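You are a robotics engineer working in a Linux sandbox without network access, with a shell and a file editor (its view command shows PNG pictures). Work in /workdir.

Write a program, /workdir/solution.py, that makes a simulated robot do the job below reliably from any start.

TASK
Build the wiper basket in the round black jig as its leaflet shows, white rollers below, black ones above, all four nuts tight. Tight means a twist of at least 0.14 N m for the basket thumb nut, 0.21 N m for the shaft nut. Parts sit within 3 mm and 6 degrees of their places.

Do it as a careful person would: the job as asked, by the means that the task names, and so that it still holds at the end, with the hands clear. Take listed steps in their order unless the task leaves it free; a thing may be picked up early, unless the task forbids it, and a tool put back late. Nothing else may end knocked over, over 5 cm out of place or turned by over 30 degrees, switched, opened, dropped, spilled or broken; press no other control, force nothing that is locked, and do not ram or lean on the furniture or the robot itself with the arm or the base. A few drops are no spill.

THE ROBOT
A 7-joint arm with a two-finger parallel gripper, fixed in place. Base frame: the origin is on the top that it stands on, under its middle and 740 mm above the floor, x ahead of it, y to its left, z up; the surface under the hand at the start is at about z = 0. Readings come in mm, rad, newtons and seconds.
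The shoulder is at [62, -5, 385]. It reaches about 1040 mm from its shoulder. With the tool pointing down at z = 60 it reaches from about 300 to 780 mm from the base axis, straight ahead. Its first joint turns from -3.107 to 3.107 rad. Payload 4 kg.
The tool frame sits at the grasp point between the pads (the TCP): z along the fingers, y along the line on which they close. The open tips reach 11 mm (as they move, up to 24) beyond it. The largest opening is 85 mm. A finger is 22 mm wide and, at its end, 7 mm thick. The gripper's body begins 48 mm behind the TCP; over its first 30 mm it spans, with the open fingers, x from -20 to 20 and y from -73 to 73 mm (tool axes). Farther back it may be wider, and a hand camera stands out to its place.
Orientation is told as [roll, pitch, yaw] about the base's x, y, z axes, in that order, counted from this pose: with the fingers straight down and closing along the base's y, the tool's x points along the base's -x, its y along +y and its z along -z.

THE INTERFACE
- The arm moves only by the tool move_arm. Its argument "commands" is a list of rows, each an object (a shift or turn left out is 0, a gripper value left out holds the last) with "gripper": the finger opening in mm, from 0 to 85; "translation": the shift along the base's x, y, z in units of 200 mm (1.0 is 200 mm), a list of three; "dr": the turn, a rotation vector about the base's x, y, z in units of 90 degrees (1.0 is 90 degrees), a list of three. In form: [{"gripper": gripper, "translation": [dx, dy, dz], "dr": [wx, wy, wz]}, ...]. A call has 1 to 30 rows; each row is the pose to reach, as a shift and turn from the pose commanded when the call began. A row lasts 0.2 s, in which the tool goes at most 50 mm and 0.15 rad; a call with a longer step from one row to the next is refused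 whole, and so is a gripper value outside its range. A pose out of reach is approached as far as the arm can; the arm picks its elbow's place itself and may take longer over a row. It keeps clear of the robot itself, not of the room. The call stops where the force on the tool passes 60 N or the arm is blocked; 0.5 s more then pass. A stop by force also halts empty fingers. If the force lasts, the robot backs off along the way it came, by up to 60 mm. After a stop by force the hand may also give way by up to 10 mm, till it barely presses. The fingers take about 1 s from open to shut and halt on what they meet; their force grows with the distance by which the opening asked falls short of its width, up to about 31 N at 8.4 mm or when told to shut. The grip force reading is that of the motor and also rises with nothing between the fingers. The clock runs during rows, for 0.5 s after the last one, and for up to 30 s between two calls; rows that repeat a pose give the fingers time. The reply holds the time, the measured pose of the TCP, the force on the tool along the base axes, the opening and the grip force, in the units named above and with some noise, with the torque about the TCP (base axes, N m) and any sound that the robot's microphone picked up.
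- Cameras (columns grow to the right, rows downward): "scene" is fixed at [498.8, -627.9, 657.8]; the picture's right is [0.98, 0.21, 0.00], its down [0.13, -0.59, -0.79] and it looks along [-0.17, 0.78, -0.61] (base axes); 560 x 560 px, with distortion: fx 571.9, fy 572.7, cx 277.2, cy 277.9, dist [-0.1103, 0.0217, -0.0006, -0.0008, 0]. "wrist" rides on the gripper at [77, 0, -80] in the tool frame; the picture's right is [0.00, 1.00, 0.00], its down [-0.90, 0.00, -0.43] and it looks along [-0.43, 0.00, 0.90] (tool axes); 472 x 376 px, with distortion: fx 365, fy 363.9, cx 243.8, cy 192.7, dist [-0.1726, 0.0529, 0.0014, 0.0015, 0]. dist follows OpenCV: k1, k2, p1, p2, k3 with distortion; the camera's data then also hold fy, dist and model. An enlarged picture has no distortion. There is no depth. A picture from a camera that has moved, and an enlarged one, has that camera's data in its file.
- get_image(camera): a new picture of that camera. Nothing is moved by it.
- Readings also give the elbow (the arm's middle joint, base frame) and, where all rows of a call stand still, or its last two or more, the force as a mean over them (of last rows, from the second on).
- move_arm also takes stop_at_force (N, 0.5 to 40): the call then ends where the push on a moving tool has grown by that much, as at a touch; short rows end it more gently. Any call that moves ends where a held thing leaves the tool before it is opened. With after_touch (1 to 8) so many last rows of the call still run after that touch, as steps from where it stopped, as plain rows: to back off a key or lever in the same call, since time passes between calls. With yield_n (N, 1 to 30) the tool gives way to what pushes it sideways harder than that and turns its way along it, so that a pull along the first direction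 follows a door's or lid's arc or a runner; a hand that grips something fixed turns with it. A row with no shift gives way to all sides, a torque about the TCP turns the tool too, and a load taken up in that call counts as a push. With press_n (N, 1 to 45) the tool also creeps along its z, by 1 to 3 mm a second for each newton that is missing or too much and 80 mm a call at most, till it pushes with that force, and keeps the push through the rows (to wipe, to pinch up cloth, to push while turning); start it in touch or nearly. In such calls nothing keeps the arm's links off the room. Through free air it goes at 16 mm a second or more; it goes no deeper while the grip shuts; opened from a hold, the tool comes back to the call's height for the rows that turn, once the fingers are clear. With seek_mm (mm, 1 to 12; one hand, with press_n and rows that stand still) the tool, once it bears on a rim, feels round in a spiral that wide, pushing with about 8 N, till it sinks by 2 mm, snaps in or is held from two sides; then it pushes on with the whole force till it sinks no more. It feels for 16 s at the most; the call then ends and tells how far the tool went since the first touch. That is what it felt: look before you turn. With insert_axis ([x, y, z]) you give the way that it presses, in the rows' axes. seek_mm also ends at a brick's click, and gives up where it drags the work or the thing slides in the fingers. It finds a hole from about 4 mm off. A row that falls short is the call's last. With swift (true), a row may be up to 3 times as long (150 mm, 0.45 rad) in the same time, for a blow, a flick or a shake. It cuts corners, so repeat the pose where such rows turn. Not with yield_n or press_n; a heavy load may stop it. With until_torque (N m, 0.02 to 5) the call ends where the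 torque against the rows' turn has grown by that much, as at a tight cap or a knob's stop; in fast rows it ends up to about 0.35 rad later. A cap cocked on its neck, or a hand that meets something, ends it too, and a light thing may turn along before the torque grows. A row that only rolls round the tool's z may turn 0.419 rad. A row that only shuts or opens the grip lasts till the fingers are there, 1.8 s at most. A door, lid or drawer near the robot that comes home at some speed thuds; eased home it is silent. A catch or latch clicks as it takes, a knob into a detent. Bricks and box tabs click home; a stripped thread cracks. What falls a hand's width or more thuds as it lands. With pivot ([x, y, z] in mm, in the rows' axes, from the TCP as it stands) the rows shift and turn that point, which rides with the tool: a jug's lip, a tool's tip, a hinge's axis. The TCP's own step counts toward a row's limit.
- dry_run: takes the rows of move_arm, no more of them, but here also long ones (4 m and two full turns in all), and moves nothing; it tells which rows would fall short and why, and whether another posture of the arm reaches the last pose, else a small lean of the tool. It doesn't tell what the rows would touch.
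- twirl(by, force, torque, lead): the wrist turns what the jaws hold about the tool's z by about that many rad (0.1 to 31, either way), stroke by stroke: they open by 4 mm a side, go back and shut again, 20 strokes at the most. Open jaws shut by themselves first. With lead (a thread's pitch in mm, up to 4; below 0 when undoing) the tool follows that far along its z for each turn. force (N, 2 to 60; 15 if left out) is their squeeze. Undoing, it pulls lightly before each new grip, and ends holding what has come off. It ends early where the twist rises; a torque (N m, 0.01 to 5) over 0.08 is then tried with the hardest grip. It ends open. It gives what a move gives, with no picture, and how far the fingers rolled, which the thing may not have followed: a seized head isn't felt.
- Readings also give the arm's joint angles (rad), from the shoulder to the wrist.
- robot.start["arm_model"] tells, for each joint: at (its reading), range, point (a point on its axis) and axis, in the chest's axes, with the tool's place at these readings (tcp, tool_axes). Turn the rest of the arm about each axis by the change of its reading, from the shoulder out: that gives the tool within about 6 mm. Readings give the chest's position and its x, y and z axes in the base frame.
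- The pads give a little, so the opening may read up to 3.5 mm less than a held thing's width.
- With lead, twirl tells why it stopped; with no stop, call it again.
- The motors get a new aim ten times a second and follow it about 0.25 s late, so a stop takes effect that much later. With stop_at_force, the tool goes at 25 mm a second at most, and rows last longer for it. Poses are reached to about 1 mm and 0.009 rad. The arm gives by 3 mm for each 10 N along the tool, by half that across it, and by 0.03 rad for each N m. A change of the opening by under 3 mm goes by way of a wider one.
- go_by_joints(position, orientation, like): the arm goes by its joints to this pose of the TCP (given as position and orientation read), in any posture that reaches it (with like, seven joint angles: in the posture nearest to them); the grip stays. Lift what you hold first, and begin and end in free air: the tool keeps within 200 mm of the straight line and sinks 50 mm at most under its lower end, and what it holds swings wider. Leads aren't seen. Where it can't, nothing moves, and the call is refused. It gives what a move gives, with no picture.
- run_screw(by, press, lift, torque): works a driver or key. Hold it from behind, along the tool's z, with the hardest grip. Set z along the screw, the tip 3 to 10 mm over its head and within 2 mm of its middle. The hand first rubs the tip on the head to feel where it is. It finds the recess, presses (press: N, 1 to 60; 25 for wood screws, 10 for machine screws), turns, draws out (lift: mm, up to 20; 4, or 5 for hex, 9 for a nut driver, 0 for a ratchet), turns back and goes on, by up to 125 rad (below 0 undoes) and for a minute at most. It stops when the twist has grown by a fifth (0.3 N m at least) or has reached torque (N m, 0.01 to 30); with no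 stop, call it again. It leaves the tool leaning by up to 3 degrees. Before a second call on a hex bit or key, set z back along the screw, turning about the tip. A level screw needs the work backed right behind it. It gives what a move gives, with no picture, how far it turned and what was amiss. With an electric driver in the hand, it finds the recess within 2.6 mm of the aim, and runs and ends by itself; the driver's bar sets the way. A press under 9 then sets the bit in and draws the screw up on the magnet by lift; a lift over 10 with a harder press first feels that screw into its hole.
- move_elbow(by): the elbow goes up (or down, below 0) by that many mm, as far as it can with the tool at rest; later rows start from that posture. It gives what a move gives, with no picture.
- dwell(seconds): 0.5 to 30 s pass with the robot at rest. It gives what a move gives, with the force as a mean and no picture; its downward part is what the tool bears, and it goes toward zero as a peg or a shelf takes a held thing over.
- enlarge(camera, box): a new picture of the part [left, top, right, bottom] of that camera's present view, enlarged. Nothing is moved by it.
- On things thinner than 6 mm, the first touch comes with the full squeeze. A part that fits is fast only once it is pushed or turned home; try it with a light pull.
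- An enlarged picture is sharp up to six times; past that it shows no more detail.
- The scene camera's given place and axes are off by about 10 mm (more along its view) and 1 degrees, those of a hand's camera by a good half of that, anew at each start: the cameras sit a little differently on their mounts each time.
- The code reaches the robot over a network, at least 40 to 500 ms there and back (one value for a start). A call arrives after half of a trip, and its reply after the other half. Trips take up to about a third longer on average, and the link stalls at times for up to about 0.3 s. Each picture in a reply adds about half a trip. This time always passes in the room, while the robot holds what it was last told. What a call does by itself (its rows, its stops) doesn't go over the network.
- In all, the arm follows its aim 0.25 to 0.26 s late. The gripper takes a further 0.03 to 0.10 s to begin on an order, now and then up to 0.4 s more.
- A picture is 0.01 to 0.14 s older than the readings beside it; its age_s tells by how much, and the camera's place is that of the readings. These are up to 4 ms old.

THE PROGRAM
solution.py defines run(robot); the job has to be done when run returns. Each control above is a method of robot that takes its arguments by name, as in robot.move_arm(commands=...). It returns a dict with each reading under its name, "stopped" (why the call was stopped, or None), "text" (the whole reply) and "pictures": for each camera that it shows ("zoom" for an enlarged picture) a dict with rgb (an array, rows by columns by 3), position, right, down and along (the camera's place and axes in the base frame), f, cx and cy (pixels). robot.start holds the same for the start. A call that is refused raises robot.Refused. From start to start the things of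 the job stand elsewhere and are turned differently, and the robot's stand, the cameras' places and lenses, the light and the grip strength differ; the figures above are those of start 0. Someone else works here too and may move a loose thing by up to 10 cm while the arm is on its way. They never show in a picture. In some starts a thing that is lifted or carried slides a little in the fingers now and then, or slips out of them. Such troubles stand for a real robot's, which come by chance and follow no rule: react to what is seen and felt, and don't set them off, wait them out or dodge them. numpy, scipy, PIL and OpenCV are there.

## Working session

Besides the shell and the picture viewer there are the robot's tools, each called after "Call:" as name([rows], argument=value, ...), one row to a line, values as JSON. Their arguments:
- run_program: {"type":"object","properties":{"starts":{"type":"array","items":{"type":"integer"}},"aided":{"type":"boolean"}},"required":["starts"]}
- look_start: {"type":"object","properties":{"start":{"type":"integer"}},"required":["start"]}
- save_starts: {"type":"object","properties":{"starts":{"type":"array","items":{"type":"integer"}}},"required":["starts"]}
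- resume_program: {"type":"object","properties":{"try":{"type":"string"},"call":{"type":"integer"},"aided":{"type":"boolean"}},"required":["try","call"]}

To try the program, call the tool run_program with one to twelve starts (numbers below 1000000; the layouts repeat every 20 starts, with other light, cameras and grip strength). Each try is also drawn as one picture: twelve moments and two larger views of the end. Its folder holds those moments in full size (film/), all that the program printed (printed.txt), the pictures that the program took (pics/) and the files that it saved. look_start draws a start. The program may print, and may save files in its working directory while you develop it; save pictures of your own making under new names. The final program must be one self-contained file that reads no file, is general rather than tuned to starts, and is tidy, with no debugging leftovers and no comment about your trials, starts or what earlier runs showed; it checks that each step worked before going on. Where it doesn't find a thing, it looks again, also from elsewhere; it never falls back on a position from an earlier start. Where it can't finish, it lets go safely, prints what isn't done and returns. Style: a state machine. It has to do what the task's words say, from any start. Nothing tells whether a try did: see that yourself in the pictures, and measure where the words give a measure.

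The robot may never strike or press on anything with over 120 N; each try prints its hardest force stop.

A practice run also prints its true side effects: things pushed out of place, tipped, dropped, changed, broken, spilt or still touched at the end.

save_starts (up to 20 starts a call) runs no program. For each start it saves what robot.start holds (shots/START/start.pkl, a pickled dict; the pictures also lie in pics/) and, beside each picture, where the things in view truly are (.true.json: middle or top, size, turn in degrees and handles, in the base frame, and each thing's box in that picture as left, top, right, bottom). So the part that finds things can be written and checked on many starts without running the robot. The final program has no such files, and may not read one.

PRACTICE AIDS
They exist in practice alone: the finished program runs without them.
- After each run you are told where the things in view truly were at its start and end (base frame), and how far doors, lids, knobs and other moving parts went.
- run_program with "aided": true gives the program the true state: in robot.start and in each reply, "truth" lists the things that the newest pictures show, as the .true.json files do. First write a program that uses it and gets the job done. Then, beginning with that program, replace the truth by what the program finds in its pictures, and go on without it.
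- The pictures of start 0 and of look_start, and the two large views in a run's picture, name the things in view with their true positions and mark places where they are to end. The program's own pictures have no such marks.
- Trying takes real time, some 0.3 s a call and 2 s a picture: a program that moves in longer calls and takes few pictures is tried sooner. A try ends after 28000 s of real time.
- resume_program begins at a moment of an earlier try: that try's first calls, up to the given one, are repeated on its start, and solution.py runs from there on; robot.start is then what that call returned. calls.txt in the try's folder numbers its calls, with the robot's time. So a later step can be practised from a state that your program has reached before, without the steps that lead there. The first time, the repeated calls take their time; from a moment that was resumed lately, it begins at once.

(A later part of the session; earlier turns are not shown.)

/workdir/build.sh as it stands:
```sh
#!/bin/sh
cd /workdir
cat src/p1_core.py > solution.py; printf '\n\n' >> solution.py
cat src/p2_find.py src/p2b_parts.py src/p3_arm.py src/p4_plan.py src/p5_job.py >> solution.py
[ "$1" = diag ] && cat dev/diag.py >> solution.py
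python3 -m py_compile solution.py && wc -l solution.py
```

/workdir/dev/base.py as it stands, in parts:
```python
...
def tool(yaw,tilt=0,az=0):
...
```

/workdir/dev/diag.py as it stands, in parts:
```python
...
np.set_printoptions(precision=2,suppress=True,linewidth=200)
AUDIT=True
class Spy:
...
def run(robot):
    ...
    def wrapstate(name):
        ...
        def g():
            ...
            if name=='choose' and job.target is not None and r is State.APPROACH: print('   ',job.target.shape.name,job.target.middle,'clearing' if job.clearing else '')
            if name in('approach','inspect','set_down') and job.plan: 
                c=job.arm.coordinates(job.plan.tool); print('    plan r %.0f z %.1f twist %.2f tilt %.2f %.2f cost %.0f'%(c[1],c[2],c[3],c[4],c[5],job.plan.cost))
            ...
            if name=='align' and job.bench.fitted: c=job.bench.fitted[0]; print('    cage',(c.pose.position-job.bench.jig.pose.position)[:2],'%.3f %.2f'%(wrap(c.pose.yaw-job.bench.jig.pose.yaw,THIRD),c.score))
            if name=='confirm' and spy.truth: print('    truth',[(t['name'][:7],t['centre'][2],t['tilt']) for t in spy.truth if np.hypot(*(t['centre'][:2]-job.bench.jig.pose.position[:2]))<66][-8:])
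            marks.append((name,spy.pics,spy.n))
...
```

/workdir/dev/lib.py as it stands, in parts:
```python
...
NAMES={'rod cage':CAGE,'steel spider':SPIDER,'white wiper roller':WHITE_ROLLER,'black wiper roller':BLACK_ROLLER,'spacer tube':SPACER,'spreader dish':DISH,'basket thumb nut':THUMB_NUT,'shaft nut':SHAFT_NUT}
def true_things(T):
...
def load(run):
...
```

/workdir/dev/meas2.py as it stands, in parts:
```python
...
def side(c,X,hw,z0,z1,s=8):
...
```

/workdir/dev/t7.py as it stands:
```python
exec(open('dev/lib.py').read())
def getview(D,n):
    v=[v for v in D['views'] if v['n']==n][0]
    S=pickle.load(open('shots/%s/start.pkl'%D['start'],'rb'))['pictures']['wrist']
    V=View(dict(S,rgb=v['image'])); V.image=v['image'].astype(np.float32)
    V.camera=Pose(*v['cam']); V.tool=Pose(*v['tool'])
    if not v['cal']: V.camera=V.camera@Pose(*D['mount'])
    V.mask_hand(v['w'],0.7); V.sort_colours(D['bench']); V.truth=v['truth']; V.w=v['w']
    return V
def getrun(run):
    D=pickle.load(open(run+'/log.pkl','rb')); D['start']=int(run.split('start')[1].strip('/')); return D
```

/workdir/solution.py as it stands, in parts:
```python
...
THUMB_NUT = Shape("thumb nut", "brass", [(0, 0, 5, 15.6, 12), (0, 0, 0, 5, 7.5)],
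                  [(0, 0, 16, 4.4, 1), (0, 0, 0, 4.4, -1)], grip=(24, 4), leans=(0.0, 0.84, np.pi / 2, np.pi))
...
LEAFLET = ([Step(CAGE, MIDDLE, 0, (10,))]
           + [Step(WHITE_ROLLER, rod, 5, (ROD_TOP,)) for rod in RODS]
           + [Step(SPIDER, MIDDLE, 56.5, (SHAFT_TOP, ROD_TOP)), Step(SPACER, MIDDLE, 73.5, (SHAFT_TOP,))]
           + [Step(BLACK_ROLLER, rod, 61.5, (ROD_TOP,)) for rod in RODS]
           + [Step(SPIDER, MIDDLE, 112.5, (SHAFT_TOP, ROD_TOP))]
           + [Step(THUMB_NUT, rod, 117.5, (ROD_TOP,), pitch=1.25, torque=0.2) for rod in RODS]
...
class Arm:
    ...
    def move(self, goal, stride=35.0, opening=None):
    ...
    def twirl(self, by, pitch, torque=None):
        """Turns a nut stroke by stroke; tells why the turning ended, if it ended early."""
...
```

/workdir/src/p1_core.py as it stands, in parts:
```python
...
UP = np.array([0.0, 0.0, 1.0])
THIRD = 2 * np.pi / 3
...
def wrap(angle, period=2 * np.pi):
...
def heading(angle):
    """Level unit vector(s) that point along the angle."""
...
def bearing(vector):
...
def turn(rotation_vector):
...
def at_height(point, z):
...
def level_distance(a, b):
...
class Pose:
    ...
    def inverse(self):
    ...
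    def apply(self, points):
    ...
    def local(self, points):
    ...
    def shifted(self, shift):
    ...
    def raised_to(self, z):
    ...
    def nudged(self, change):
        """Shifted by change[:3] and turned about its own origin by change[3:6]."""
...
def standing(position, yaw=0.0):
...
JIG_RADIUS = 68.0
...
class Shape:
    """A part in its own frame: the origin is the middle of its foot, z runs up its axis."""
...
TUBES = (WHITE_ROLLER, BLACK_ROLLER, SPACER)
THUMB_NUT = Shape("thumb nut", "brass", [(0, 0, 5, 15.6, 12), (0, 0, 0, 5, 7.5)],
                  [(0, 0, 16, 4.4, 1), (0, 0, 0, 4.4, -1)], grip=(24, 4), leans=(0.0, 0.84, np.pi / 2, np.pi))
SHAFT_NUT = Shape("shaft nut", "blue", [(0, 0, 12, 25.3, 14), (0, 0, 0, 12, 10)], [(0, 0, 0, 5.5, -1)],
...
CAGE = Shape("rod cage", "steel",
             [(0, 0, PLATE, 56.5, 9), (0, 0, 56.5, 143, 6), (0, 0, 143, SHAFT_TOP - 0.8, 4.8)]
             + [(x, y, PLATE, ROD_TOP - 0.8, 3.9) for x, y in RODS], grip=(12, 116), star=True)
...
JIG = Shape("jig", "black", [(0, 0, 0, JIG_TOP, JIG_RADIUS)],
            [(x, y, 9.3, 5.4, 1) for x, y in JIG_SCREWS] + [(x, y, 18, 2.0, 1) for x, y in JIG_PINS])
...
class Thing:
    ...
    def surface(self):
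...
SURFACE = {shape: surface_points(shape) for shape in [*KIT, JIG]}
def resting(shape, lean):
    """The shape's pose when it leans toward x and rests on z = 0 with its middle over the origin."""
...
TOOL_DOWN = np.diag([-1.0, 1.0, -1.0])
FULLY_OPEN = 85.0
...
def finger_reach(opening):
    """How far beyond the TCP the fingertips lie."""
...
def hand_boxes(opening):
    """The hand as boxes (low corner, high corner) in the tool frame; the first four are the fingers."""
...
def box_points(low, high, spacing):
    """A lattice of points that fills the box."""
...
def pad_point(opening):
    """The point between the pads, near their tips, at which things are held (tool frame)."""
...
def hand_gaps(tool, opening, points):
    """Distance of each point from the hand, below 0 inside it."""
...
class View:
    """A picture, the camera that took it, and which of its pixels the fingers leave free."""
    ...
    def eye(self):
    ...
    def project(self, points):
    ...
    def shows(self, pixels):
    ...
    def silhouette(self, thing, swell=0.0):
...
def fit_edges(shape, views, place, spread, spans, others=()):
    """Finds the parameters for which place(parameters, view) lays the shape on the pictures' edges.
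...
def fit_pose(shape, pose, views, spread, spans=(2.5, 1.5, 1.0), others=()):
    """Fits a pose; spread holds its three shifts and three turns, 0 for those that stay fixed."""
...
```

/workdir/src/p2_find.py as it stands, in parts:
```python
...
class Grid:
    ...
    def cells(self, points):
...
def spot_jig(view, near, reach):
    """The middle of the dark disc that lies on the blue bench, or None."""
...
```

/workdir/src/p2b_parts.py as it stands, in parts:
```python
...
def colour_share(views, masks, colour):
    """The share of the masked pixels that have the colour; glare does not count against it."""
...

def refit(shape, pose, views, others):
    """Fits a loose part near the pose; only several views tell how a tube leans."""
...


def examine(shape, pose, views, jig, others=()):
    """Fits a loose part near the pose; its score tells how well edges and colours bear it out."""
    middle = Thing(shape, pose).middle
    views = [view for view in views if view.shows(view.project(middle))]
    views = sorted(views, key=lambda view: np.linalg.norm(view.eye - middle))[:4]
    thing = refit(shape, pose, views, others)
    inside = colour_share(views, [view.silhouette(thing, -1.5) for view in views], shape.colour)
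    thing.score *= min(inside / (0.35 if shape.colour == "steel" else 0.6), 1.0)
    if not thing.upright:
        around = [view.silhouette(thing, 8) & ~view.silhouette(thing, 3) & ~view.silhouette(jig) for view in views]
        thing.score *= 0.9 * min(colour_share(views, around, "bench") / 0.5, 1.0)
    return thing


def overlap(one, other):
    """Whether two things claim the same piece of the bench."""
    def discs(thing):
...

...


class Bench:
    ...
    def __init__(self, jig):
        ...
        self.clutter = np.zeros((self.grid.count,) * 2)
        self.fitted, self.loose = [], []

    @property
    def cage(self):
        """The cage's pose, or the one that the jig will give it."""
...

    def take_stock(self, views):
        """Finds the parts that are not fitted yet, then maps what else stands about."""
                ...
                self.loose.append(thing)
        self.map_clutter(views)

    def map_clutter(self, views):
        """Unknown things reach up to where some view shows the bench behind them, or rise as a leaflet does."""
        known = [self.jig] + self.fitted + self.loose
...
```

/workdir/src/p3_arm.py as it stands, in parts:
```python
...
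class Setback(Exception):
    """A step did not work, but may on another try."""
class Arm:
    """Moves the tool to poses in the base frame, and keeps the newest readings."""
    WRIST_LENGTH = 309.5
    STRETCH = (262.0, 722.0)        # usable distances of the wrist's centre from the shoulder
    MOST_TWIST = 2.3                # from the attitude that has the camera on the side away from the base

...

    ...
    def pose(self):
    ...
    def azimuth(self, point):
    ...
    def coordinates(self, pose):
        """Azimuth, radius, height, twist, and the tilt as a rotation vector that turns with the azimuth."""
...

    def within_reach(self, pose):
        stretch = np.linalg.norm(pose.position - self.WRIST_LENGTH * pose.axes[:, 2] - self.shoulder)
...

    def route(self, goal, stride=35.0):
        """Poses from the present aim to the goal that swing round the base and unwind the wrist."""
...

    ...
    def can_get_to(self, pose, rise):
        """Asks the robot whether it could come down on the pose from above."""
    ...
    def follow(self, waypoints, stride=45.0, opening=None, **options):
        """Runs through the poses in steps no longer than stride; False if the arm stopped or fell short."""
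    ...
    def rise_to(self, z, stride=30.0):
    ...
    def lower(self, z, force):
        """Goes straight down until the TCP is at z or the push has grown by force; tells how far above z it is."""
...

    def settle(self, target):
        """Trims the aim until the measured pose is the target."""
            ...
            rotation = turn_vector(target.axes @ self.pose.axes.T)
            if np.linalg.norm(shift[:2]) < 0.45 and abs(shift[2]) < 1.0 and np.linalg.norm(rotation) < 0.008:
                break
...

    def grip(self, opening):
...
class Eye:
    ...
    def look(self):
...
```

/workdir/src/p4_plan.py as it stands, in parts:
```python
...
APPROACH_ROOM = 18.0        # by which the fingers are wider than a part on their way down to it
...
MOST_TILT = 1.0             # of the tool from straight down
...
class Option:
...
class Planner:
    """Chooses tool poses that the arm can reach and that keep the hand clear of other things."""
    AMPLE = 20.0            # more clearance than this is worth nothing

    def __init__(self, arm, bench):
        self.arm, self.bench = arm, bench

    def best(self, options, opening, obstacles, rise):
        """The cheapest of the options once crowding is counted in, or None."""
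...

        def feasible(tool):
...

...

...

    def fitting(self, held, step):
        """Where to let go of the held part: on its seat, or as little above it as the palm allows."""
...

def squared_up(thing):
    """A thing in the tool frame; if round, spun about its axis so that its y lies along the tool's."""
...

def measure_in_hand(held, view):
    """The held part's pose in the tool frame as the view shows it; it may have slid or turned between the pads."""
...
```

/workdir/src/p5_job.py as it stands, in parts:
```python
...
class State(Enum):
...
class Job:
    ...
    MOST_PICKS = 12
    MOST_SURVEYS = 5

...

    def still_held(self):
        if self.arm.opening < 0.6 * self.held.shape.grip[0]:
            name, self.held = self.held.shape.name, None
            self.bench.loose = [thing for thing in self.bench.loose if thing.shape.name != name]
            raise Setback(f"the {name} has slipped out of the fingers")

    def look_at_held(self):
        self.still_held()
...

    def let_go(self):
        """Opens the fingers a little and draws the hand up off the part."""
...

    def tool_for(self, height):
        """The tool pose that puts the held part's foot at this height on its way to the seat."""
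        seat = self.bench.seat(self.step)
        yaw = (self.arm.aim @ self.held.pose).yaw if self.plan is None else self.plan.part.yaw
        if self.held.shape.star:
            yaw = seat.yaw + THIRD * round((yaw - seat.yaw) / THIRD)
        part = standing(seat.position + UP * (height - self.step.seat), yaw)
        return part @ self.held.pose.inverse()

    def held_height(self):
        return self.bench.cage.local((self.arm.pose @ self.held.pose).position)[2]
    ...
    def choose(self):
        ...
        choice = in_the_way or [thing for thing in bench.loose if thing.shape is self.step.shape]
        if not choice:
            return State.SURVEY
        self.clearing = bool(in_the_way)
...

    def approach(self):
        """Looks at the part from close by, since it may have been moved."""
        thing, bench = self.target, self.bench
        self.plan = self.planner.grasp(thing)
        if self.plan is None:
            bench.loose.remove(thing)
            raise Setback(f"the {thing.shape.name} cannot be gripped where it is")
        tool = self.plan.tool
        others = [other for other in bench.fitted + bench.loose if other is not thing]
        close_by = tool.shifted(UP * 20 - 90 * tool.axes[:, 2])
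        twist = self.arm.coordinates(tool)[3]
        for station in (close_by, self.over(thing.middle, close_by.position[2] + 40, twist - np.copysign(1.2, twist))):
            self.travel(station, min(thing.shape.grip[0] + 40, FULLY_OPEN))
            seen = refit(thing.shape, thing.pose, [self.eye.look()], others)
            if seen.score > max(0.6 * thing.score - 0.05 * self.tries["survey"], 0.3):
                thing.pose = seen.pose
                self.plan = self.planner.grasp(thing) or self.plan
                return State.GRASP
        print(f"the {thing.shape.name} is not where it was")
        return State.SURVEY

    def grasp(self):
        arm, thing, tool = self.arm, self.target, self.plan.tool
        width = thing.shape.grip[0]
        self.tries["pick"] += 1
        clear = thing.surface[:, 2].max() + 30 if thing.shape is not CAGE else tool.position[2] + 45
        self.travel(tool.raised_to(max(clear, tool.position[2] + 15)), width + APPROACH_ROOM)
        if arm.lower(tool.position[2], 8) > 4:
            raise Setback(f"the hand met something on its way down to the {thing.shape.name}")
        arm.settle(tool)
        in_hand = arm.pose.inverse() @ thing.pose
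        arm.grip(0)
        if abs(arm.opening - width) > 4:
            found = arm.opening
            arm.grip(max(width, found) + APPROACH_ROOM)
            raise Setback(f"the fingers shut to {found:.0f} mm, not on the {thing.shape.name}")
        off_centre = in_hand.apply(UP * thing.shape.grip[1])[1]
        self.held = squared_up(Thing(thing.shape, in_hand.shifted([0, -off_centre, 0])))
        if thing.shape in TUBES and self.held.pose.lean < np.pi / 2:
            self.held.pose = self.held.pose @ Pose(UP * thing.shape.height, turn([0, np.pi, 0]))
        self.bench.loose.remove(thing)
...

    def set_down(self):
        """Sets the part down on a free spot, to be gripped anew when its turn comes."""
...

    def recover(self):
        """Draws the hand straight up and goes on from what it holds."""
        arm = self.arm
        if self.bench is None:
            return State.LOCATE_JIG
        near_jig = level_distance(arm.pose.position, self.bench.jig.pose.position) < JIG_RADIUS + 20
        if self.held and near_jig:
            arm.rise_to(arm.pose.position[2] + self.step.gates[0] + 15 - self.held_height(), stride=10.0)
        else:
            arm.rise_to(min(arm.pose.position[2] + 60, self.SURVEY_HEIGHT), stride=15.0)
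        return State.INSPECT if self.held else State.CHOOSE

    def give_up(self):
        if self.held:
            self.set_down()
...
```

```bash
cd /workdir && python3 - <<'EOF'
exec(open('dev/lib.py').read())
for n in (0,20,40,60,80,100,120,3,23,43,14,34,54):
    T=json.load(open(f'shots/{n}/pics/000_scene.true.json'))['things']
    s=pickle.load(open(f'shots/{n}/start.pkl','rb'))
    print(n,[(t['name'][:7],t['centre'][:2],t['yaw'] if 'peg' in t['name'] else t['tilt']) for t in T if t['name'] in('rod cage','roller peg stand','shaft nut','spacer tube')],s['chest position'],s['position'])
print()
for n in range(20):
    s=pickle.load(open(f'shots/{n}/start.pkl','rb')); v=View(s['pictures']['scene'])
    m=spot_jig(v,np.array([310,0,0.]),650); T=json.load(open(f'shots/{n}/pics/000_scene.true.json'))['things']
    print(n,m[:2],'r %.0f'%level_distance(m,(60,0)),[(t['name'][:11],t['centre'],t['tilt']) for t in T if t['tilt']>3 and 'leafl' not in t['name']],[(t['name'][:5],round(level_distance(t['centre'],(60,0)))) for t in T if t['name'] in NAMES and not 235<level_distance(t['centre'],(60,0))<700])
EOF
```

```text
0 [('rod cag', [170.0, 320.0], 0), ('spacer ', [435.0, 76.0], 0), ('shaft n', [281.0, -77.0], 0), ('roller ', [562.0, -25.0], -45.0)] [-0.1, -0.1, 384.8] [540.4, -56.8, 344.0]
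20 [('rod cag', [170.0, 320.0], 0), ('spacer ', [435.0, 76.0], 0)] [0.1, 0.1, 384.7] [543.8, -209.6, 245.2]
40 [('rod cag', [170.0, 320.0], 0), ('spacer ', [435.0, 76.0], 0), ('shaft n', [281.0, -77.0], 0), ('roller ', [562.0, -25.0], -45.0)] [0.0, -0.1, 384.8] [567.7, 30.2, 312.6]
60 [('rod cag', [170.0, 320.0], 0), ('spacer ', [435.0, 76.0], 0), ('shaft n', [281.0, -77.0], 0)] [-0.1, 0.1, 385.1] [499.8, -213.6, 327.2]
80 [('rod cag', [170.0, 320.0], 0), ('spacer ', [435.0, 76.0], 0), ('shaft n', [281.0, -77.0], 0)] [-0.0, 0.0, 384.9] [545.5, 66.1, 338.7]
100 [('rod cag', [170.0, 320.0], 0), ('spacer ', [435.0, 75.0], 0), ('shaft n', [281.0, -77.0], 0), ('roller ', [562.0, -25.0], -45.0)] [-0.0, -0.2, 384.7] [499.4, -103.1, 295.1]
120 [('rod cag', [170.0, 320.0], 0), ('spacer ', [435.0, 75.0], 0), ('shaft n', [281.0, -77.0], 0)] [-0.1, -0.0, 384.7] [409.9, 304.2, 250.3]
3 [('rod cag', [702.0, 237.0], 0), ('spacer ', [455.0, -8.0], 0), ('shaft n', [334.0, 81.0], 0)] [-0.1, 0.1, 384.8] [555.7, -42.5, 242.2]
23 [('rod cag', [702.0, 237.0], 0), ('spacer ', [455.0, -8.0], 0), ('shaft n', [334.0, 81.0], 0)] [0.0, -0.0, 384.8] [335.1, 345.9, 247.7]
43 [('rod cag', [702.0, 237.0], 0), ('spacer ', [455.0, -8.0], 0), ('shaft n', [334.0, 81.0], 0)] [-0.0, -0.0, 384.9] [541.3, -126.9, 254.5]
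14 [('rod cag', [788.0, 198.0], 0), ('spacer ', [458.0, -12.0], 0), ('shaft n', [295.0, 126.0], 0)] [0.1, 0.2, 384.7] [492.9, -228.5, 349.0]
34 [('rod cag', [788.0, 198.0], 0), ('spacer ', [458.0, -12.0], 0), ('shaft n', [295.0, 126.0], 0)] [-0.1, -0.1, 384.7] [542.0, 38.3, 242.9]
54 [('rod cag', [788.0, 198.0], 0), ('spacer ', [458.0, -13.0], 0), ('shaft n', [296.0, 126.0], 0)] [-0.2, 0.1, 384.9] [362.8, 389.5, 347.4]

0 [338.  56.] r 284 [] [('steel', 162), ('shaft', 234)]
1 [550. 128.] r 506 [('black wiper', [625.0, 116.0, 12.0], 90)] [('rod c', 772), ('steel', 709)]
2 [294. 508.] r 559 [('white wiper', [307.0, 396.0, 12.0], 90), ('black wiper', [271.0, 399.0, 12.0], 90)] [('rod c', 821)]
3 [442. 128.] r 403 [] [('white', 138)]
4 [630. 220.] r 611 [] [('rod c', 918), ('steel', 740), ('steel', 748)]
5 [546. 172.] r 516 [] [('rod c', 830)]
6 [ 422. -264.] r 448 [('white wiper', [413.0, -165.0, 12.0], 90)] [('rod c', 744), ('baske', 227)]
7 [290. 508.] r 558 [('white wiper', [176.0, 460.0, 12.0], 90)] [('rod c', 842)]
8 [534. 140.] r 494 [] [('rod c', 782)]
9 [462. 152.] r 430 [('black wiper', [470.0, 111.0, 34.0], 7)] [('rod c', 750), ('white', 233)]
10 [542. 148.] r 504 [] [('rod c', 821)]
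11 [538. 160.] r 504 [] [('rod c', 809)]
12 [478. 200.] r 463 [('white wiper', [446.0, 283.0, 12.0], 90)] [('rod c', 752), ('shaft', 220)]
13 [510. 224.] r 503 [('white wiper', [523.0, 135.0, 12.0], 90)] [('rod c', 863), ('steel', 730)]
14 [482.  92.] r 432 [] [('rod c', 754), ('black', 170), ('black', 195), ('baske', 148)]
15 [274. 396.] r 450 [] [('rod c', 823)]
16 [526. 192.] r 504 [('white wiper', [490.0, 107.0, 12.0], 90)] [('rod c', 840), ('black', 208), ('sprea', 740)]
17 [610. 216.] r 591 [] [('rod c', 886), ('steel', 801), ('steel', 734)]
18 [490. 220.] r 483 [('white wiper', [496.0, 92.0, 12.0], 90)] [('rod c', 761), ('baske', 235), ('shaft', 183)]
19 [466. 160.] r 436 [] [('rod c', 758), ('baske', 193)]
```

```bash
cd /workdir && cat > dev/ed.py <<'EOF'
def sub(path, old, new):
    path='/workdir/'+path
    s=open(path).read()
    assert s.count(old)==1,(path,old,s.count(old))
    open(path,'w').write(s.replace(old,new))
def between(path, start, end, new):
    path='/workdir/'+path
    s=open(path).read()
    assert s.count(start)==1,(path,start,s.count(start))
    i=s.index(start); j=s.index(end,i+1) if end else len(s)
    open(path,'w').write(s[:i]+new+s[j:])
EOF
cat > /tmp/a.py <<'EOF'
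exec(open('dev/t7.py').read())
rows={}
for run in ('runs/012_start19','runs/012_start0','runs/012_start1','runs/012_start2'):
    D=getrun(run); V=[getview(D,n) for n in range(1,14)]; jig=Thing(JIG,Pose(*D['jig']))
    for t in true_things(D['truth']):
        if t.tilt>3: continue
        th=examine(t.shape,t.pose,V,jig)
        vs=sorted([v for v in V if v.shows(v.project(th.middle))],key=lambda v:np.linalg.norm(v.eye-th.middle))[:4]
        rows.setdefault(t.shape.name,[]).append('%.2f/%d'%(colour_share(vs,[v.silhouette(th,-1.5) for v in vs],t.shape.colour),len(vs)))
for k,v in rows.items(): print(k,*v)
D=getrun('runs/012_start19')
for R,b,top,hole in ((12,5,15.6,4.4),(11.7,5,15.6,4.4),(11.7,5.5,15.6,4.4),(11.5,5.5,15.7,4.5),(11.6,6,15.8,4.5),(11.8,5.6,15.7,4.5)):
    S=Shape("thumb nut", "brass", [(0, 0, b, top, R), (0, 0, 0, 5, 7.5)],[(0, 0, 16, hole, 1), (0, 0, 0, 4.4, -1)], grip=(24, 4))
    out=[]
    for n,z in ((79,27.1),(85,27.5),(90,26.9),(95,27.6),(101,27.8),(105,27.2)):
        V=getview(D,n)
        th=fit_pose(S,V.tool@Pose(np.array([-1,0.4,z]),TOOL_DOWN),[V],(3,3,3,0,0,0),(2,1.5,1,.8,.8,.8))
        p=V.tool.local(th.pose.position); out.append('%.1f,%.1f %.2f'%(p[0],p[2]-z,th.score))
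    print(R,b,top,hole,' | '.join(out))
EOF
python3 /tmp/a.py
```

```text
rod cage 0.55/2 0.71/2 0.50/2 0.46/3
spider 0.99/4 0.99/3 0.98/4 0.97/4 0.97/4 0.96/4 0.96/4 0.92/4
white roller 0.98/4 0.94/4 0.99/4 1.00/4 0.95/4 0.93/2 0.93/3 0.92/4 0.96/4 0.91/4 0.96/4
black roller 0.92/2 0.99/4 0.84/2 0.84/4 0.93/3 0.95/4 0.99/4 0.94/4 0.87/4 0.72/4
spacer tube 0.91/4 0.92/4 0.94/4 0.93/4
spreader dish 0.97/4 0.96/4 0.92/4 0.89/4
thumb nut 0.87/4 0.84/4 0.98/4 0.98/4 0.99/4 0.99/4 0.80/4 1.00/4 0.97/4 0.98/4 0.98/3 0.99/4
shaft nut 1.00/4 1.00/4 1.00/4 1.00/4
12 5 15.6 4.4 -2.4,1.1 0.94 | -2.3,1.1 0.92 | -2.1,1.1 0.91 | -2.7,1.1 0.97 | -2.3,1.4 0.93 | -2.2,1.5 0.92
11.7 5 15.6 4.4 -1.1,-0.7 0.94 | -1.0,-0.5 0.91 | -0.9,-0.5 0.90 | -1.4,-0.6 0.92 | -1.1,-0.2 0.93 | -1.0,-0.1 0.91
11.7 5.5 15.6 4.4 -0.2,-1.5 0.93 | -0.2,-1.3 0.92 | -0.0,-1.3 0.92 | -0.5,-1.4 0.92 | -0.3,-1.0 0.94 | -0.1,-0.9 0.94
11.5 5.5 15.7 4.5 0.4,-2.3 0.94 | 0.5,-2.2 0.94 | 0.7,-2.2 0.89 | 0.2,-2.3 0.94 | 0.4,-1.9 0.92 | 0.6,-1.8 0.91
11.6 6 15.8 4.5 0.7,-2.3 0.95 | 0.7,-2.2 0.93 | 0.9,-2.2 0.96 | 0.3,-2.3 0.97 | 0.6,-1.9 0.93 | 0.9,-1.9 0.92
11.8 5.6 15.7 4.5 -0.7,-0.8 0.96 | -0.7,-0.6 0.93 | -0.4,-0.7 0.92 | -1.0,-0.7 0.97 | -0.8,-0.3 0.98 | -0.6,-0.3 0.97
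```

```bash
cd /workdir && cat > /tmp/e.py <<'EOF'
exec(open('/workdir/dev/ed.py').read())
sub('src/p1_core.py','''[(0, 0, 5, 15.6, 12), (0, 0, 0, 5, 7.5)],
                  [(0, 0, 16, 4.4, 1), (0, 0, 0, 4.4, -1)]''','''[(0, 0, 5.4, 15.7, 11.85), (0, 0, 0, 5.4, 7.5)],
                  [(0, 0, 16, 4.5, 1), (0, 0, 0, 4.5, -1)]''')
between('src/p2b_parts.py','def refit(','def overlap(','''def examine(shape, pose, views, jig, others=()):
    """Fits a loose part near the pose; its score tells how well edges and colours bear it out."""
    middle = Thing(shape, pose).middle
    views = [view for view in views if view.shows(view.project(middle))]
    views = sorted(views, key=lambda view: np.linalg.norm(view.eye - middle))[:4]
    tilt = 0.04 if shape in TUBES and len(views) > 1 else 0.005
    thing = fit_pose(shape, pose, views, (2, 2, 0.2, tilt, tilt, 0.05), (3, 2, 1.2), others)
    inside = colour_share(views, [view.silhouette(thing, -1.5) for view in views], shape.colour)
    thing.score *= min(inside / (0.35 if shape is CAGE else 0.8), 1.0) * (1.0 if len(views) > 1 else 0.85)
    if not thing.upright:
        around = [view.silhouette(thing, 8) & ~view.silhouette(thing, 3) & ~view.silhouette(jig) for view in views]
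        thing.score *= 0.9 * min(colour_share(views, around, "bench") / 0.5, 1.0)
    return thing


''')
sub('src/p2b_parts.py','''        self.fitted, self.loose = [], []
''','''        self.fitted, self.loose = [], []
        self.doubted = []       # parts that were thought to be there, but could not be had
''')
sub('src/p2b_parts.py','''        self.loose = []
        for thing in sorted(''','''        for thing, doubted in product(candidates, self.doubted):
            if thing.shape is doubted.shape and level_distance(thing.middle, doubted.middle) < 8:
                thing.score *= 0.85
        self.loose = []
        for thing in sorted(''')
sub('src/p2b_parts.py','''    def take_stock(self, views):''','''    def doubt(self, thing):
        """Strikes a loose part off the list; a later look has to show it all the more clearly."""
        self.loose.remove(thing)
        self.doubted.append(thing)
        np.maximum.at(self.clutter, self.grid.cells(thing.surface), thing.surface[:, 2])

    def take_stock(self, views):''')

sub('src/p3_arm.py','''    WRIST_LENGTH = 309.5
    STRETCH = (262.0, 722.0)        # usable distances of the wrist's centre from the shoulder
''','''    UPPER_ARM, FOREARM, HAND = 420.8, 314.3, 309.5
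    STRETCH = (245.0, 722.0)        # usable distances of the wrist's centre from the shoulder
    MOST_BEND = 1.9                 # of the wrist
''')
between('src/p3_arm.py','    def within_reach(','    def route(','''    def stretch(self, pose):
        return np.linalg.norm(pose.apply(-self.HAND * UP) - self.shoulder)

    def within_reach(self, pose):
        """Whether the arm gets there with its elbow up."""
        stretch = self.stretch(pose)
        if not self.STRETCH[0] < stretch < self.STRETCH[1]:
            return False
        line = pose.apply(-self.HAND * UP) - self.shoulder
        droop = np.arccos((self.FOREARM ** 2 + stretch ** 2 - self.UPPER_ARM ** 2) / (2 * self.FOREARM * stretch))
        forearm = turn(droop * heading(bearing(line) + np.pi / 2)) @ line / stretch
        return forearm @ pose.axes[:, 2] > np.cos(self.MOST_BEND) and self.twist(pose) < self.MOST_TWIST

''')

between('src/p4_plan.py','def measure_in_hand(',None,'''def measure_in_hand(held, view, resting):
    """The held part's pose in the tool frame as the view shows it.

    One view tells depth poorly. But a part that still rests on the bench is at a known height, and
    one that hangs between the pads can only have slid down or swung.
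    """
    pad = Pose(pad_point(held.shape.grip[0]))
    down = -view.tool.axes[2] * [1, 0, 1]
    down /= np.linalg.norm(down)
    across = np.cross([0, 1, 0], down)
    spread = (1.5, 0.5, 0.15, 0.01, 0.02, 0.04) if resting else (0.15, 0.3, 1.0, 0.01, 0.03, 0.02)

    def in_hand(values):
        aside, y, slide, roll, pitch, spin = values
        moved = pad.nudged(np.r_[aside * across + slide * down + [0, y, 0], roll, pitch, 0])
        return moved @ pad.inverse() @ held.pose @ standing(np.zeros(3), spin)

    def fit(start):
        change, support = fit_edges(held.shape, [view], lambda values, _: view.tool @ in_hand(start + values),
                                    spread, (3, 2, 1.2, 0.8))
        return Thing(held.shape, in_hand(start + change), support)

    unit = np.eye(6)
    starts = [aside * unit[0] for aside in (-3, 3)] if resting else [slide * unit[2] for slide in (-3, 3, 6, 10)]
    starts += [pitch * unit[4] for pitch in (-0.3, -0.12, 0.12, 0.3)]
    starts += [spin * unit[5] for spin in (-0.2, -0.08, 0.08, 0.2) if held.shape.star]
    best, rival = fit(np.zeros(6)), max(map(fit, starts), key=lambda thing: thing.score)
    return squared_up(rival if rival.score > best.score + 0.06 else best)


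''')
between('src/p4_plan.py','    def best(','    def fitting(','''    def feasible(self, tool, rise):
        """Whether the arm reaches the pose and one above it, and the hand stays off the bench."""
        return (np.pi - tool.lean < MOST_TILT and tool.apply(self.BODY)[:, 2].min() > 8
                and self.arm.within_reach(tool) and self.arm.within_reach(tool.shifted(UP * rise)))

    def best(self, options, opening, obstacles, rise):
        """The cheapest of the options once crowding is counted in, or None."""
        def crowding(tool):
            gap = min(hand_gaps(tool, opening, obstacles).min(initial=self.AMPLE), self.AMPLE)
            return self.AMPLE - gap + 4 * max(5 - gap, 0)

        queue = [(option.cost + 3 * self.arm.twist(option.tool) + max(270 - self.arm.stretch(option.tool), 0), k, False)
                 for k, option in enumerate(options) if self.feasible(option.tool, rise)]
        heapq.heapify(queue)
        refusals = 0
        while queue and refusals < 15:
            cost, k, complete = heapq.heappop(queue)
            if not complete:
                heapq.heappush(queue, (cost + crowding(options[k].tool), k, True))
            elif self.arm.can_get_to(options[k].tool, rise):
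                return options[k]
            else:
                refusals += 1
        return None

    def grasp(self, thing, seat=None):
        """Fingers straight down if that can be; else at a slant with which the part can be righted or seated."""
        shape, pose = thing.shape, thing.pose
        width, tips = shape.grip
        all_round = self.arm.azimuth(pose.position) + np.arange(-11, 12) * np.pi / 15
        if thing.upright:
            point, floor = pose.apply(UP * (tips + 8)), pose.apply(UP * tips)[2]
            directions, pitches = all_round, 0.12 * np.arange(-5, 8)
        else:
            _, _, bottom, top, _ = shape.cylinders[0]
            point, floor = pose.apply(UP * (bottom + top) / 2), thing.surface[:, 2].min() + 2
            along = bearing(pose.axes[:, 2])
            directions, pitches = all_round if pose.lean > 2.8 else (along, along + np.pi), 0.06 * np.arange(-16, 17)
        tip_corners = np.array([[side * 11, 0, finger_reach(width)] for side in (-1, 1)])

        def gripping(direction, pitch):
            axes = turn(UP * direction) @ turn([0, -pitch, 0]) @ turn(UP * np.pi) @ TOOL_DOWN
            tool = Pose(point - axes @ pad_point(width), axes)
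            return tool.shifted(UP * max(floor - tool.apply(tip_corners)[:, 2].min(), 0))

        def can_stand(tool, place, lean=0.0):
            held = top_end_up(Thing(shape, tool.inverse() @ pose))
            return any(self.feasible(standing(place, yaw) @ resting(shape, side) @ held.pose.inverse(), 20)
                       for yaw in np.arange(0, 2 * np.pi, np.pi / 6) for side in {lean, -lean})

        options = []
        open_bench = at_height(self.arm.shoulder + 450 * heading(0.0), 0)
        for pitch in pitches:
            unfit = thing.upright and seat is not None and not can_stand(gripping(0.0, pitch), seat)
            for direction in directions:
                tool = gripping(direction, pitch)
                if thing.upright:
                    cost = 50 * abs(pitch) + 15 * (abs(pitch) > 0.01) + 100 * unfit
                    cost += shape.star * 15 * abs(wrap(direction - pose.yaw, THIRD / 2))
                    options.append(Option(tool, cost))
                elif pose.lean > 2.8:
                    options.append(Option(tool, 50 * abs(abs(pitch) - np.pi / 4)))
                elif can_stand(tool, open_bench):
                    options.append(Option(tool, 50 * abs(abs(pitch) - pose.lean / 2)))
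        own = thing.surface[np.linalg.norm(SURFACE[shape][:, :2], axis=1) > 30] if shape is CAGE else np.zeros((0, 3))
        obstacles = np.vstack([self.bench.obstacles(point, 300, but=thing), own])
        return self.best(options, width + APPROACH_ROOM, obstacles, 70)

''')
sub('src/p4_plan.py','''    AMPLE = 20.0            # more clearance than this is worth nothing
''','''    AMPLE = 20.0            # more clearance than this is worth nothing
    BODY = np.vstack([box_points(low, high, np.inf) for low, high in hand_boxes(FULLY_OPEN)[8:]])
''')
sub('src/p4_plan.py','''def squared_up(thing):''','''def top_end_up(thing):
    """A thing in the tool frame; a tube has two like ends, and the one nearer the palm is called its top."""
    if thing.shape in TUBES and thing.pose.lean < np.pi / 2:
        return Thing(thing.shape, thing.pose @ Pose(UP * thing.shape.height, turn([0, np.pi, 0])))
    return thing


def squared_up(thing):''')

between('src/p5_job.py','    def look_at_held(','    def let_go(','''    def look_at_held(self, resting=False):
        self.still_held()
        view = self.eye.look()
        self.held = measure_in_hand(self.held, view, resting)
        return view

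''')
between('src/p5_job.py','    def approach(','    def set_down(','''    def approach(self):
        """Looks at the part from close by, since it may have been moved."""
        thing, bench = self.target, self.bench
        seat = None if self.clearing or self.step.pitch else bench.seat(self.step).position + 20 * UP
        try:
            self.plan = self.planner.grasp(thing, seat)
            if self.plan is None:
                raise Setback(f"the {thing.shape.name} cannot be gripped where it is")
            thing.pose = self.look_closely(thing, self.plan.tool)
        except Setback:
            bench.doubt(thing)
            raise
        self.plan = self.planner.grasp(thing, seat) or self.plan
        return State.GRASP

    def grasp(self):
        arm, thing, tool = self.arm, self.target, self.plan.tool
        width = thing.shape.grip[0]
        self.tries["pick"] += 1
        clear = thing.surface[:, 2].max() + 30 if thing.shape is not CAGE else tool.position[2] + 45
        self.travel(tool.raised_to(max(clear, tool.position[2] + 15)), width + APPROACH_ROOM)
        if arm.lower(tool.position[2], 8) > 4:
            self.bench.doubt(thing)
            raise Setback(f"the hand met something on its way down to the {thing.shape.name}")
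        arm.settle(tool, 1.0)
        arm.grip(0)
        if abs(arm.opening - width) > 4:
            found = arm.opening
            arm.grip(max(width, found) + APPROACH_ROOM)
            self.bench.doubt(thing)
            raise Setback(f"the fingers shut to {found:.0f} mm, not on the {thing.shape.name}")
        in_hand = arm.pose.inverse() @ thing.pose
        off_centre = in_hand.apply(UP * thing.shape.grip[1])[1]
        self.held = squared_up(top_end_up(Thing(thing.shape, in_hand.shifted([0, -off_centre, 0]))))
        self.bench.loose.remove(thing)
        self.look_at_held(resting=True)
        arm.rise_to(tool.position[2] + 25, stride=8.0)
        return State.JUDGE_GRIP

    def judge_grip(self):
        """Tells whether the part can be fitted as it sits in the fingers."""
        self.still_held()
        slant = np.pi - self.held.pose.lean
        suitable = slant < (0.05 if self.step.pitch else 0.4) or self.held.shape is CAGE
        self.plan = self.planner.fitting(self.held, self.step) if suitable and not self.clearing else None
        return State.ALIGN if self.plan else State.SET_DOWN

''')
sub('src/p5_job.py','''    def still_held(self):''','''    def look_closely(self, thing, tool):
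        """The loose part's pose as seen from just behind the tool pose, or else from another side."""
        others = [other for other in self.bench.fitted + self.bench.loose if other is not thing]
        close_by = tool.shifted(UP * 20 - 90 * tool.axes[:, 2])
        twist = self.arm.coordinates(tool)[3]
        for station in (close_by, self.over(thing.middle, close_by.position[2] + 40, twist - np.copysign(1.2, twist))):
            self.travel(station, min(thing.shape.grip[0] + 40, FULLY_OPEN))
            seen = examine(thing.shape, thing.pose, [self.eye.look()], self.bench.jig, others)
            if seen.score > max(0.55 * thing.score, 0.3):
                return seen.pose
        raise Setback(f"the {thing.shape.name} is not where it was")

    def still_held(self):''')
s=open('/workdir/src/p5_job.py').read().replace('INSPECT','JUDGE_GRIP'); open('/workdir/src/p5_job.py','w').write(s)
between('src/p5_job.py','    def recover(','    def give_up(','''    def recover(self):
        """Draws the hand straight up and goes on from what it holds."""
        arm = self.arm
        if self.bench is None:
            return State.LOCATE_JIG
        near_jig = level_distance(arm.pose.position, self.bench.jig.pose.position) < JIG_RADIUS + 20
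        rise = self.step.gates[0] + 15 - self.held_height() if self.held and near_jig else 60
        arm.follow([arm.aim.shifted(UP * np.clip(rise, 0, max(self.SURVEY_HEIGHT - arm.aim.position[2], 0)))], 12.0)
        if not self.held:
            return State.CHOOSE
        self.look_at_held()
        return State.JUDGE_GRIP

''')
sub('src/p3_arm.py','def settle(self, target):','def settle(self, target, tolerance=0.45):')
sub('src/p3_arm.py','np.linalg.norm(shift[:2]) < 0.45 and','np.linalg.norm(shift[:2]) < tolerance and')
s=open('/workdir/dev/diag.py').read().replace("'inspect'","'judge_grip'").replace('refit','examine').replace("=='approach': print('    examine","=='look_closely': print('    examine").replace('AUDIT=True','AUDIT=False')
s=s.replace("if name in('grasp','judge_grip','align') and job.held","if name in('grasp','recover','align') and job.held")
s=s.replace("if name=='confirm' and spy.truth: print('    truth',[(t['name'][:7],t['centre'][2],t['tilt']) for t in spy.truth if np.hypot(*(t['centre'][:2]-job.bench.jig.pose.position[:2]))<66][-8:])","if name=='confirm': print('    joints',job.arm.reading['joint angles'],job.arm.reading['elbow'])")
open('/workdir/dev/diag.py','w').write(s)
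EOF
python3 /tmp/e.py && ./build.sh diag && grep -n "def hand_boxes" -A22 src/p1_core.py | head -5; sed -n '/def fitting/,/def top_end_up/p' src/p4_plan.py
```

```text
1617 solution.py
302:def hand_boxes(opening):
303-    """The hand as boxes (low corner, high corner) in the tool frame; the first four are the fingers."""
304-    half, tip = opening / 2, finger_reach(opening)
305-    paired = [((-11, half, tip - 38), (11, half + 7.5, tip)),
306-              ((-11, half + 5, tip - 48), (11, half + 15, tip - 10)),
    def fitting(self, held, step):
        """Where to let go of the held part: on its seat, or as little above it as the palm allows."""
        seat, opening = self.bench.seat(step), held.shape.grip[0] + RELEASE_ROOM
        obstacles = np.vstack([np.zeros((0, 3))] + [thing.surface for thing in self.bench.fitted])
        obstacles = obstacles[obstacles[:, 2] > seat.position[2] + held.shape.grip[1] - 10]
        options = []
        for yaw in np.arange(0, 2 * np.pi - 0.01, THIRD if held.shape.star else np.pi / 12):
            for drop in np.arange(0, step.gates[-1] - step.seat - 5, 2.0):
                part = seat @ standing(UP * drop, yaw)
                tool = part @ held.pose.inverse()
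                if step.pitch or hand_gaps(tool, opening, obstacles).min(initial=np.inf) > 3:
                    options.append(Option(tool, 2 * drop, part))
                    break
        rise = min(step.gates[0] - step.seat + 30, 120)
        return self.best(options, opening, self.bench.obstacles(seat.position, 300), rise)

    def parking(self, held):
        """Where to set the held part down so that it can be gripped from straight above, upright if that can be."""
        grid = self.bench.grid
        room = ndimage.distance_transform_edt(self.bench.heights() == 0)[::3, ::3] * grid.step - held.shape.radius
        spots = grid.points(0)[::3, ::3]
        radius = np.linalg.norm((spots - self.arm.shoulder)[..., :2], axis=2)
        cost = 0.15 * np.linalg.norm((spots - self.arm.pose.position)[..., :2], axis=2) - np.minimum(room, 55)
        cost[(room < 20) | (radius < 320) | (radius > 640)] = np.inf
        for _ in range(6):
            spot = spots[np.unravel_index(np.argmin(cost), cost.shape)]
            if np.isinf(cost.min()):
                break
            cost[np.linalg.norm(spots - spot, axis=2) < 60] = np.inf
            options = [Option(part @ held.pose.inverse(), 300 * lean, part)
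                       for lean in held.shape.leans[:3] for side in {lean, -lean}
                       for yaw in np.arange(0, 2 * np.pi, np.pi / 12)
                       for part in [standing(spot, yaw) @ resting(held.shape, side)]]
            choice = self.best(options, held.shape.grip[0] + RELEASE_ROOM, self.bench.obstacles(spot, 300), 70)
            if choice:
                return choice
        return None


def top_end_up(thing):
```

```bash
cd /workdir && cat > /tmp/e.py <<'EOF'
exec(open('/workdir/dev/ed.py').read())
sub('src/p2b_parts.py','''        self.doubted = []       # parts that were thought to be there, but could not be had
''','''        self.doubted = []       # parts that were thought to be there, but could not be had
        self.outdated = False   # whether something may have moved since stock was taken
''')
sub('src/p2b_parts.py','''        """Strikes a loose part off the list; a later look has to show it all the more clearly."""
        self.loose.remove(thing)
        self.doubted.append(thing)
        np.maximum.at(self.clutter, self.grid.cells(thing.surface), thing.surface[:, 2])
''','''        """Asks for a new look, which has to show this part all the more clearly."""
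        self.doubted.append(thing)
        self.outdated = True
''')
sub('src/p2b_parts.py','''        self.map_clutter(views)

''','''        self.map_clutter(views)
        self.outdated = False

''')
sub('src/p5_job.py','''            name, self.held = self.held.shape.name, None
            self.bench.loose = [thing for thing in self.bench.loose if thing.shape.name != name]
''','''            name, self.held, self.bench.outdated = self.held.shape.name, None, True
''')
sub('src/p5_job.py','        if not choice:\n','        if bench.outdated or not choice:\n')
sub('src/p5_job.py','MOST_SURVEYS = 5','MOST_SURVEYS = 7')
sub('src/p5_job.py','bench.seat(self.step).position + 20 * UP','bench.seat(self.step).position')
between('src/p4_plan.py','        options = []\n        for yaw in np.arange(0, 2 * np.pi - 0.01','        rise = min(','''        yaws = np.arange(0, 2 * np.pi - 0.01, THIRD if held.shape.star else np.pi / 12)
        options = []
        if step.pitch:
            outward = heading(self.arm.azimuth(seat.position) + np.pi / 2)
            for yaw, lean in product(yaws, (0, 0.015, 0.03, 0.05)):
                part = (seat @ standing(np.zeros(3), yaw)).nudged(np.r_[0, 0, 0, lean * outward])
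                tool = part @ held.pose.inverse()
                options.append(Option(tool, 3000 * lean + 10 * abs(self.arm.coordinates(tool)[3] - 1.4), part))
        else:
            for yaw in yaws:
                for drop in np.arange(0, step.gates[-1] - step.seat - 5, 2.0):
                    part = seat @ standing(UP * drop, yaw)
                    tool = part @ held.pose.inverse()
                    if self.arm.within_reach(tool) and hand_gaps(tool, opening, obstacles).min(initial=np.inf) > 3:
                        options.append(Option(tool, 2 * drop, part))
                        break
''')
between('src/p5_job.py','    def tool_for(','    def held_height(','''    def tool_for(self, height):
        """The tool pose that puts the held part's foot at this height on its way to the seat."""
        seat, part = self.bench.seat(self.step), self.plan.part
        if self.held.shape.star:
            part = standing(part.position, seat.yaw + THIRD * round((part.yaw - seat.yaw) / THIRD))
        return Pose(seat.position + UP * (height - self.step.seat), part.axes) @ self.held.pose.inverse()

''')
sub('src/p4_plan.py','''        def can_stand(tool, place, lean=0.0):
            held = top_end_up(Thing(shape, tool.inverse() @ pose))
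            return any(self.feasible(standing(place, yaw) @ resting(shape, side) @ held.pose.inverse(), 20)
                       for yaw in np.arange(0, 2 * np.pi, np.pi / 6) for side in {lean, -lean})
''','''        def can_stand(tool, place):
            held = top_end_up(Thing(shape, tool.inverse() @ pose))
            return any(self.feasible(standing(place, yaw) @ held.pose.inverse(), 20)
                       for yaw in np.arange(0, 2 * np.pi, np.pi / 6))
''')
EOF
python3 /tmp/e.py && cat > dev/exp4.py <<'EOF'

def nut_trials(self):
    arm,step,robot=self.arm,self.step,self.robot
    def show(tag):
        r=arm.reading; c=self.bench.cage.local((arm.pose@self.held.pose).position)-[*step.place,step.gates[0]]
        print('   ',tag,'t%.0f'%r['time'],c,'F',r['contact_force'],'T',r['wrist_torque'],r['grip_width'],'tw %.2f'%arm.coordinates(arm.pose)[3],r['stopped'])
    def roll(by,lead,**kw):
        start=arm.aim; n=int(abs(by)/0.3)+1
        centre=(arm.pose@self.held.pose).position
        poses=[]
        for k in range(1,n+1):
            R=turn(start.axes[:,2]*by*k/n)
            poses.append(Pose(centre+R@(start.position-centre)+start.axes[:,2]*lead*by*k/n/(2*np.pi),R@start.axes))
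        ok=arm.follow(poses,**kw); return ok
    for k,(d,ang) in enumerate(((0,0),(1.5,1),(2.5,3),(3.5,5))):
        print('trial',d)
        self.look_at_held(); print('    held',self.held.pose.position)
        t=self.tool_for(step.gates[0]+3).shifted(d*heading(float(ang))); arm.move(t,10.); arm.settle(t); show('settled')
        self.lower_held(step.gates[0]-7,5); show('lowered')
        r=robot.move_arm(commands=[{'translation':[0,0,0]}]*3,press_n=6,seek_mm=4); arm.reading=r; arm.aim=arm.pose; show('seek')
        print([l for l in r['text'].split('\n') if not any(l.startswith(x) for x in('time','position','orient','contact','wrist','grip','joint','elbow','chest'))],list(r) if k==0 else '')
        by=(3.2,2.8,1.5,2.8)[k]
        if k==0: roll(by,step.pitch)
        else: roll(by,0,press_n=4)
        arm.aim=arm.pose; show('rolled %.1f'%by)
        z=arm.pose.position[2]; start=arm.aim
        arm.follow([start.shifted(UP*5)],1.0,stop_at_force=3); show('pulled')
        arm.follow([start]*2); show('back')
        roll(-by-0.6,step.pitch); show('unrolled')
        start=arm.aim
        free=arm.follow([start.shifted(UP*10)],2.0,stop_at_force=3); show('lifted')
        if not free:
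            roll(-0.6,step.pitch); arm.follow([arm.aim.shifted(UP*10)],2.0,stop_at_force=3); show('lifted')
    t=self.tool_for(step.gates[0]+3); arm.move(t,10.); arm.settle(t); self.lower_held(step.gates[0]-7,5)
    r=robot.move_arm(commands=[{'translation':[0,0,0]}]*3,press_n=6,seek_mm=4); arm.reading=r; arm.aim=arm.pose; show('seek')
    roll(3.0,step.pitch); show('rolled')
    for k in range(3):
        arm.grip(step.shape.grip[0]+10)
        c=arm.coordinates(arm.pose); q7=arm.reading['joint angles'][6]
        roll(-(2.6-q7),0); show('back q7 %.2f'%arm.reading['joint angles'][6])
        arm.twirl((5.2,5.2,8)[k],step.pitch,step.torque); show('twirled q7 %.2f'%arm.reading['joint angles'][6])
    for k in range(3):
        e=arm.twirl(-31,step.pitch); show('undone q7 %.2f'%arm.reading['joint angles'][6]); print(arm.reading['text'][-500:] if e else '')
        if e: break
    arm.rise_to(arm.pose.position[2]+30,5.); show('up')
    return State.GIVE_UP
_insert=Job.insert
Job.insert=lambda self: nut_trials(self) if self.step.pitch else _insert(self)
_confirm=Job.confirm
def conf(self):
    r=_confirm(self)
    if len(self.bench.fitted)==1:
        LEAFLET[1:]=[min([s for s in LEAFLET if s.shape is THUMB_NUT],key=lambda s:level_distance(self.bench.seat(s).position,self.arm.shoulder))]
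    return r
Job.confirm=conf
EOF
./build.sh diag; cat dev/exp4.py >> solution.py; (for i in $(seq 1 20); do sleep 15; top -b -n1 | head -12 | tail -6; done > /tmp/top.log 2>&1 &)
```

```text
1623 solution.py
```

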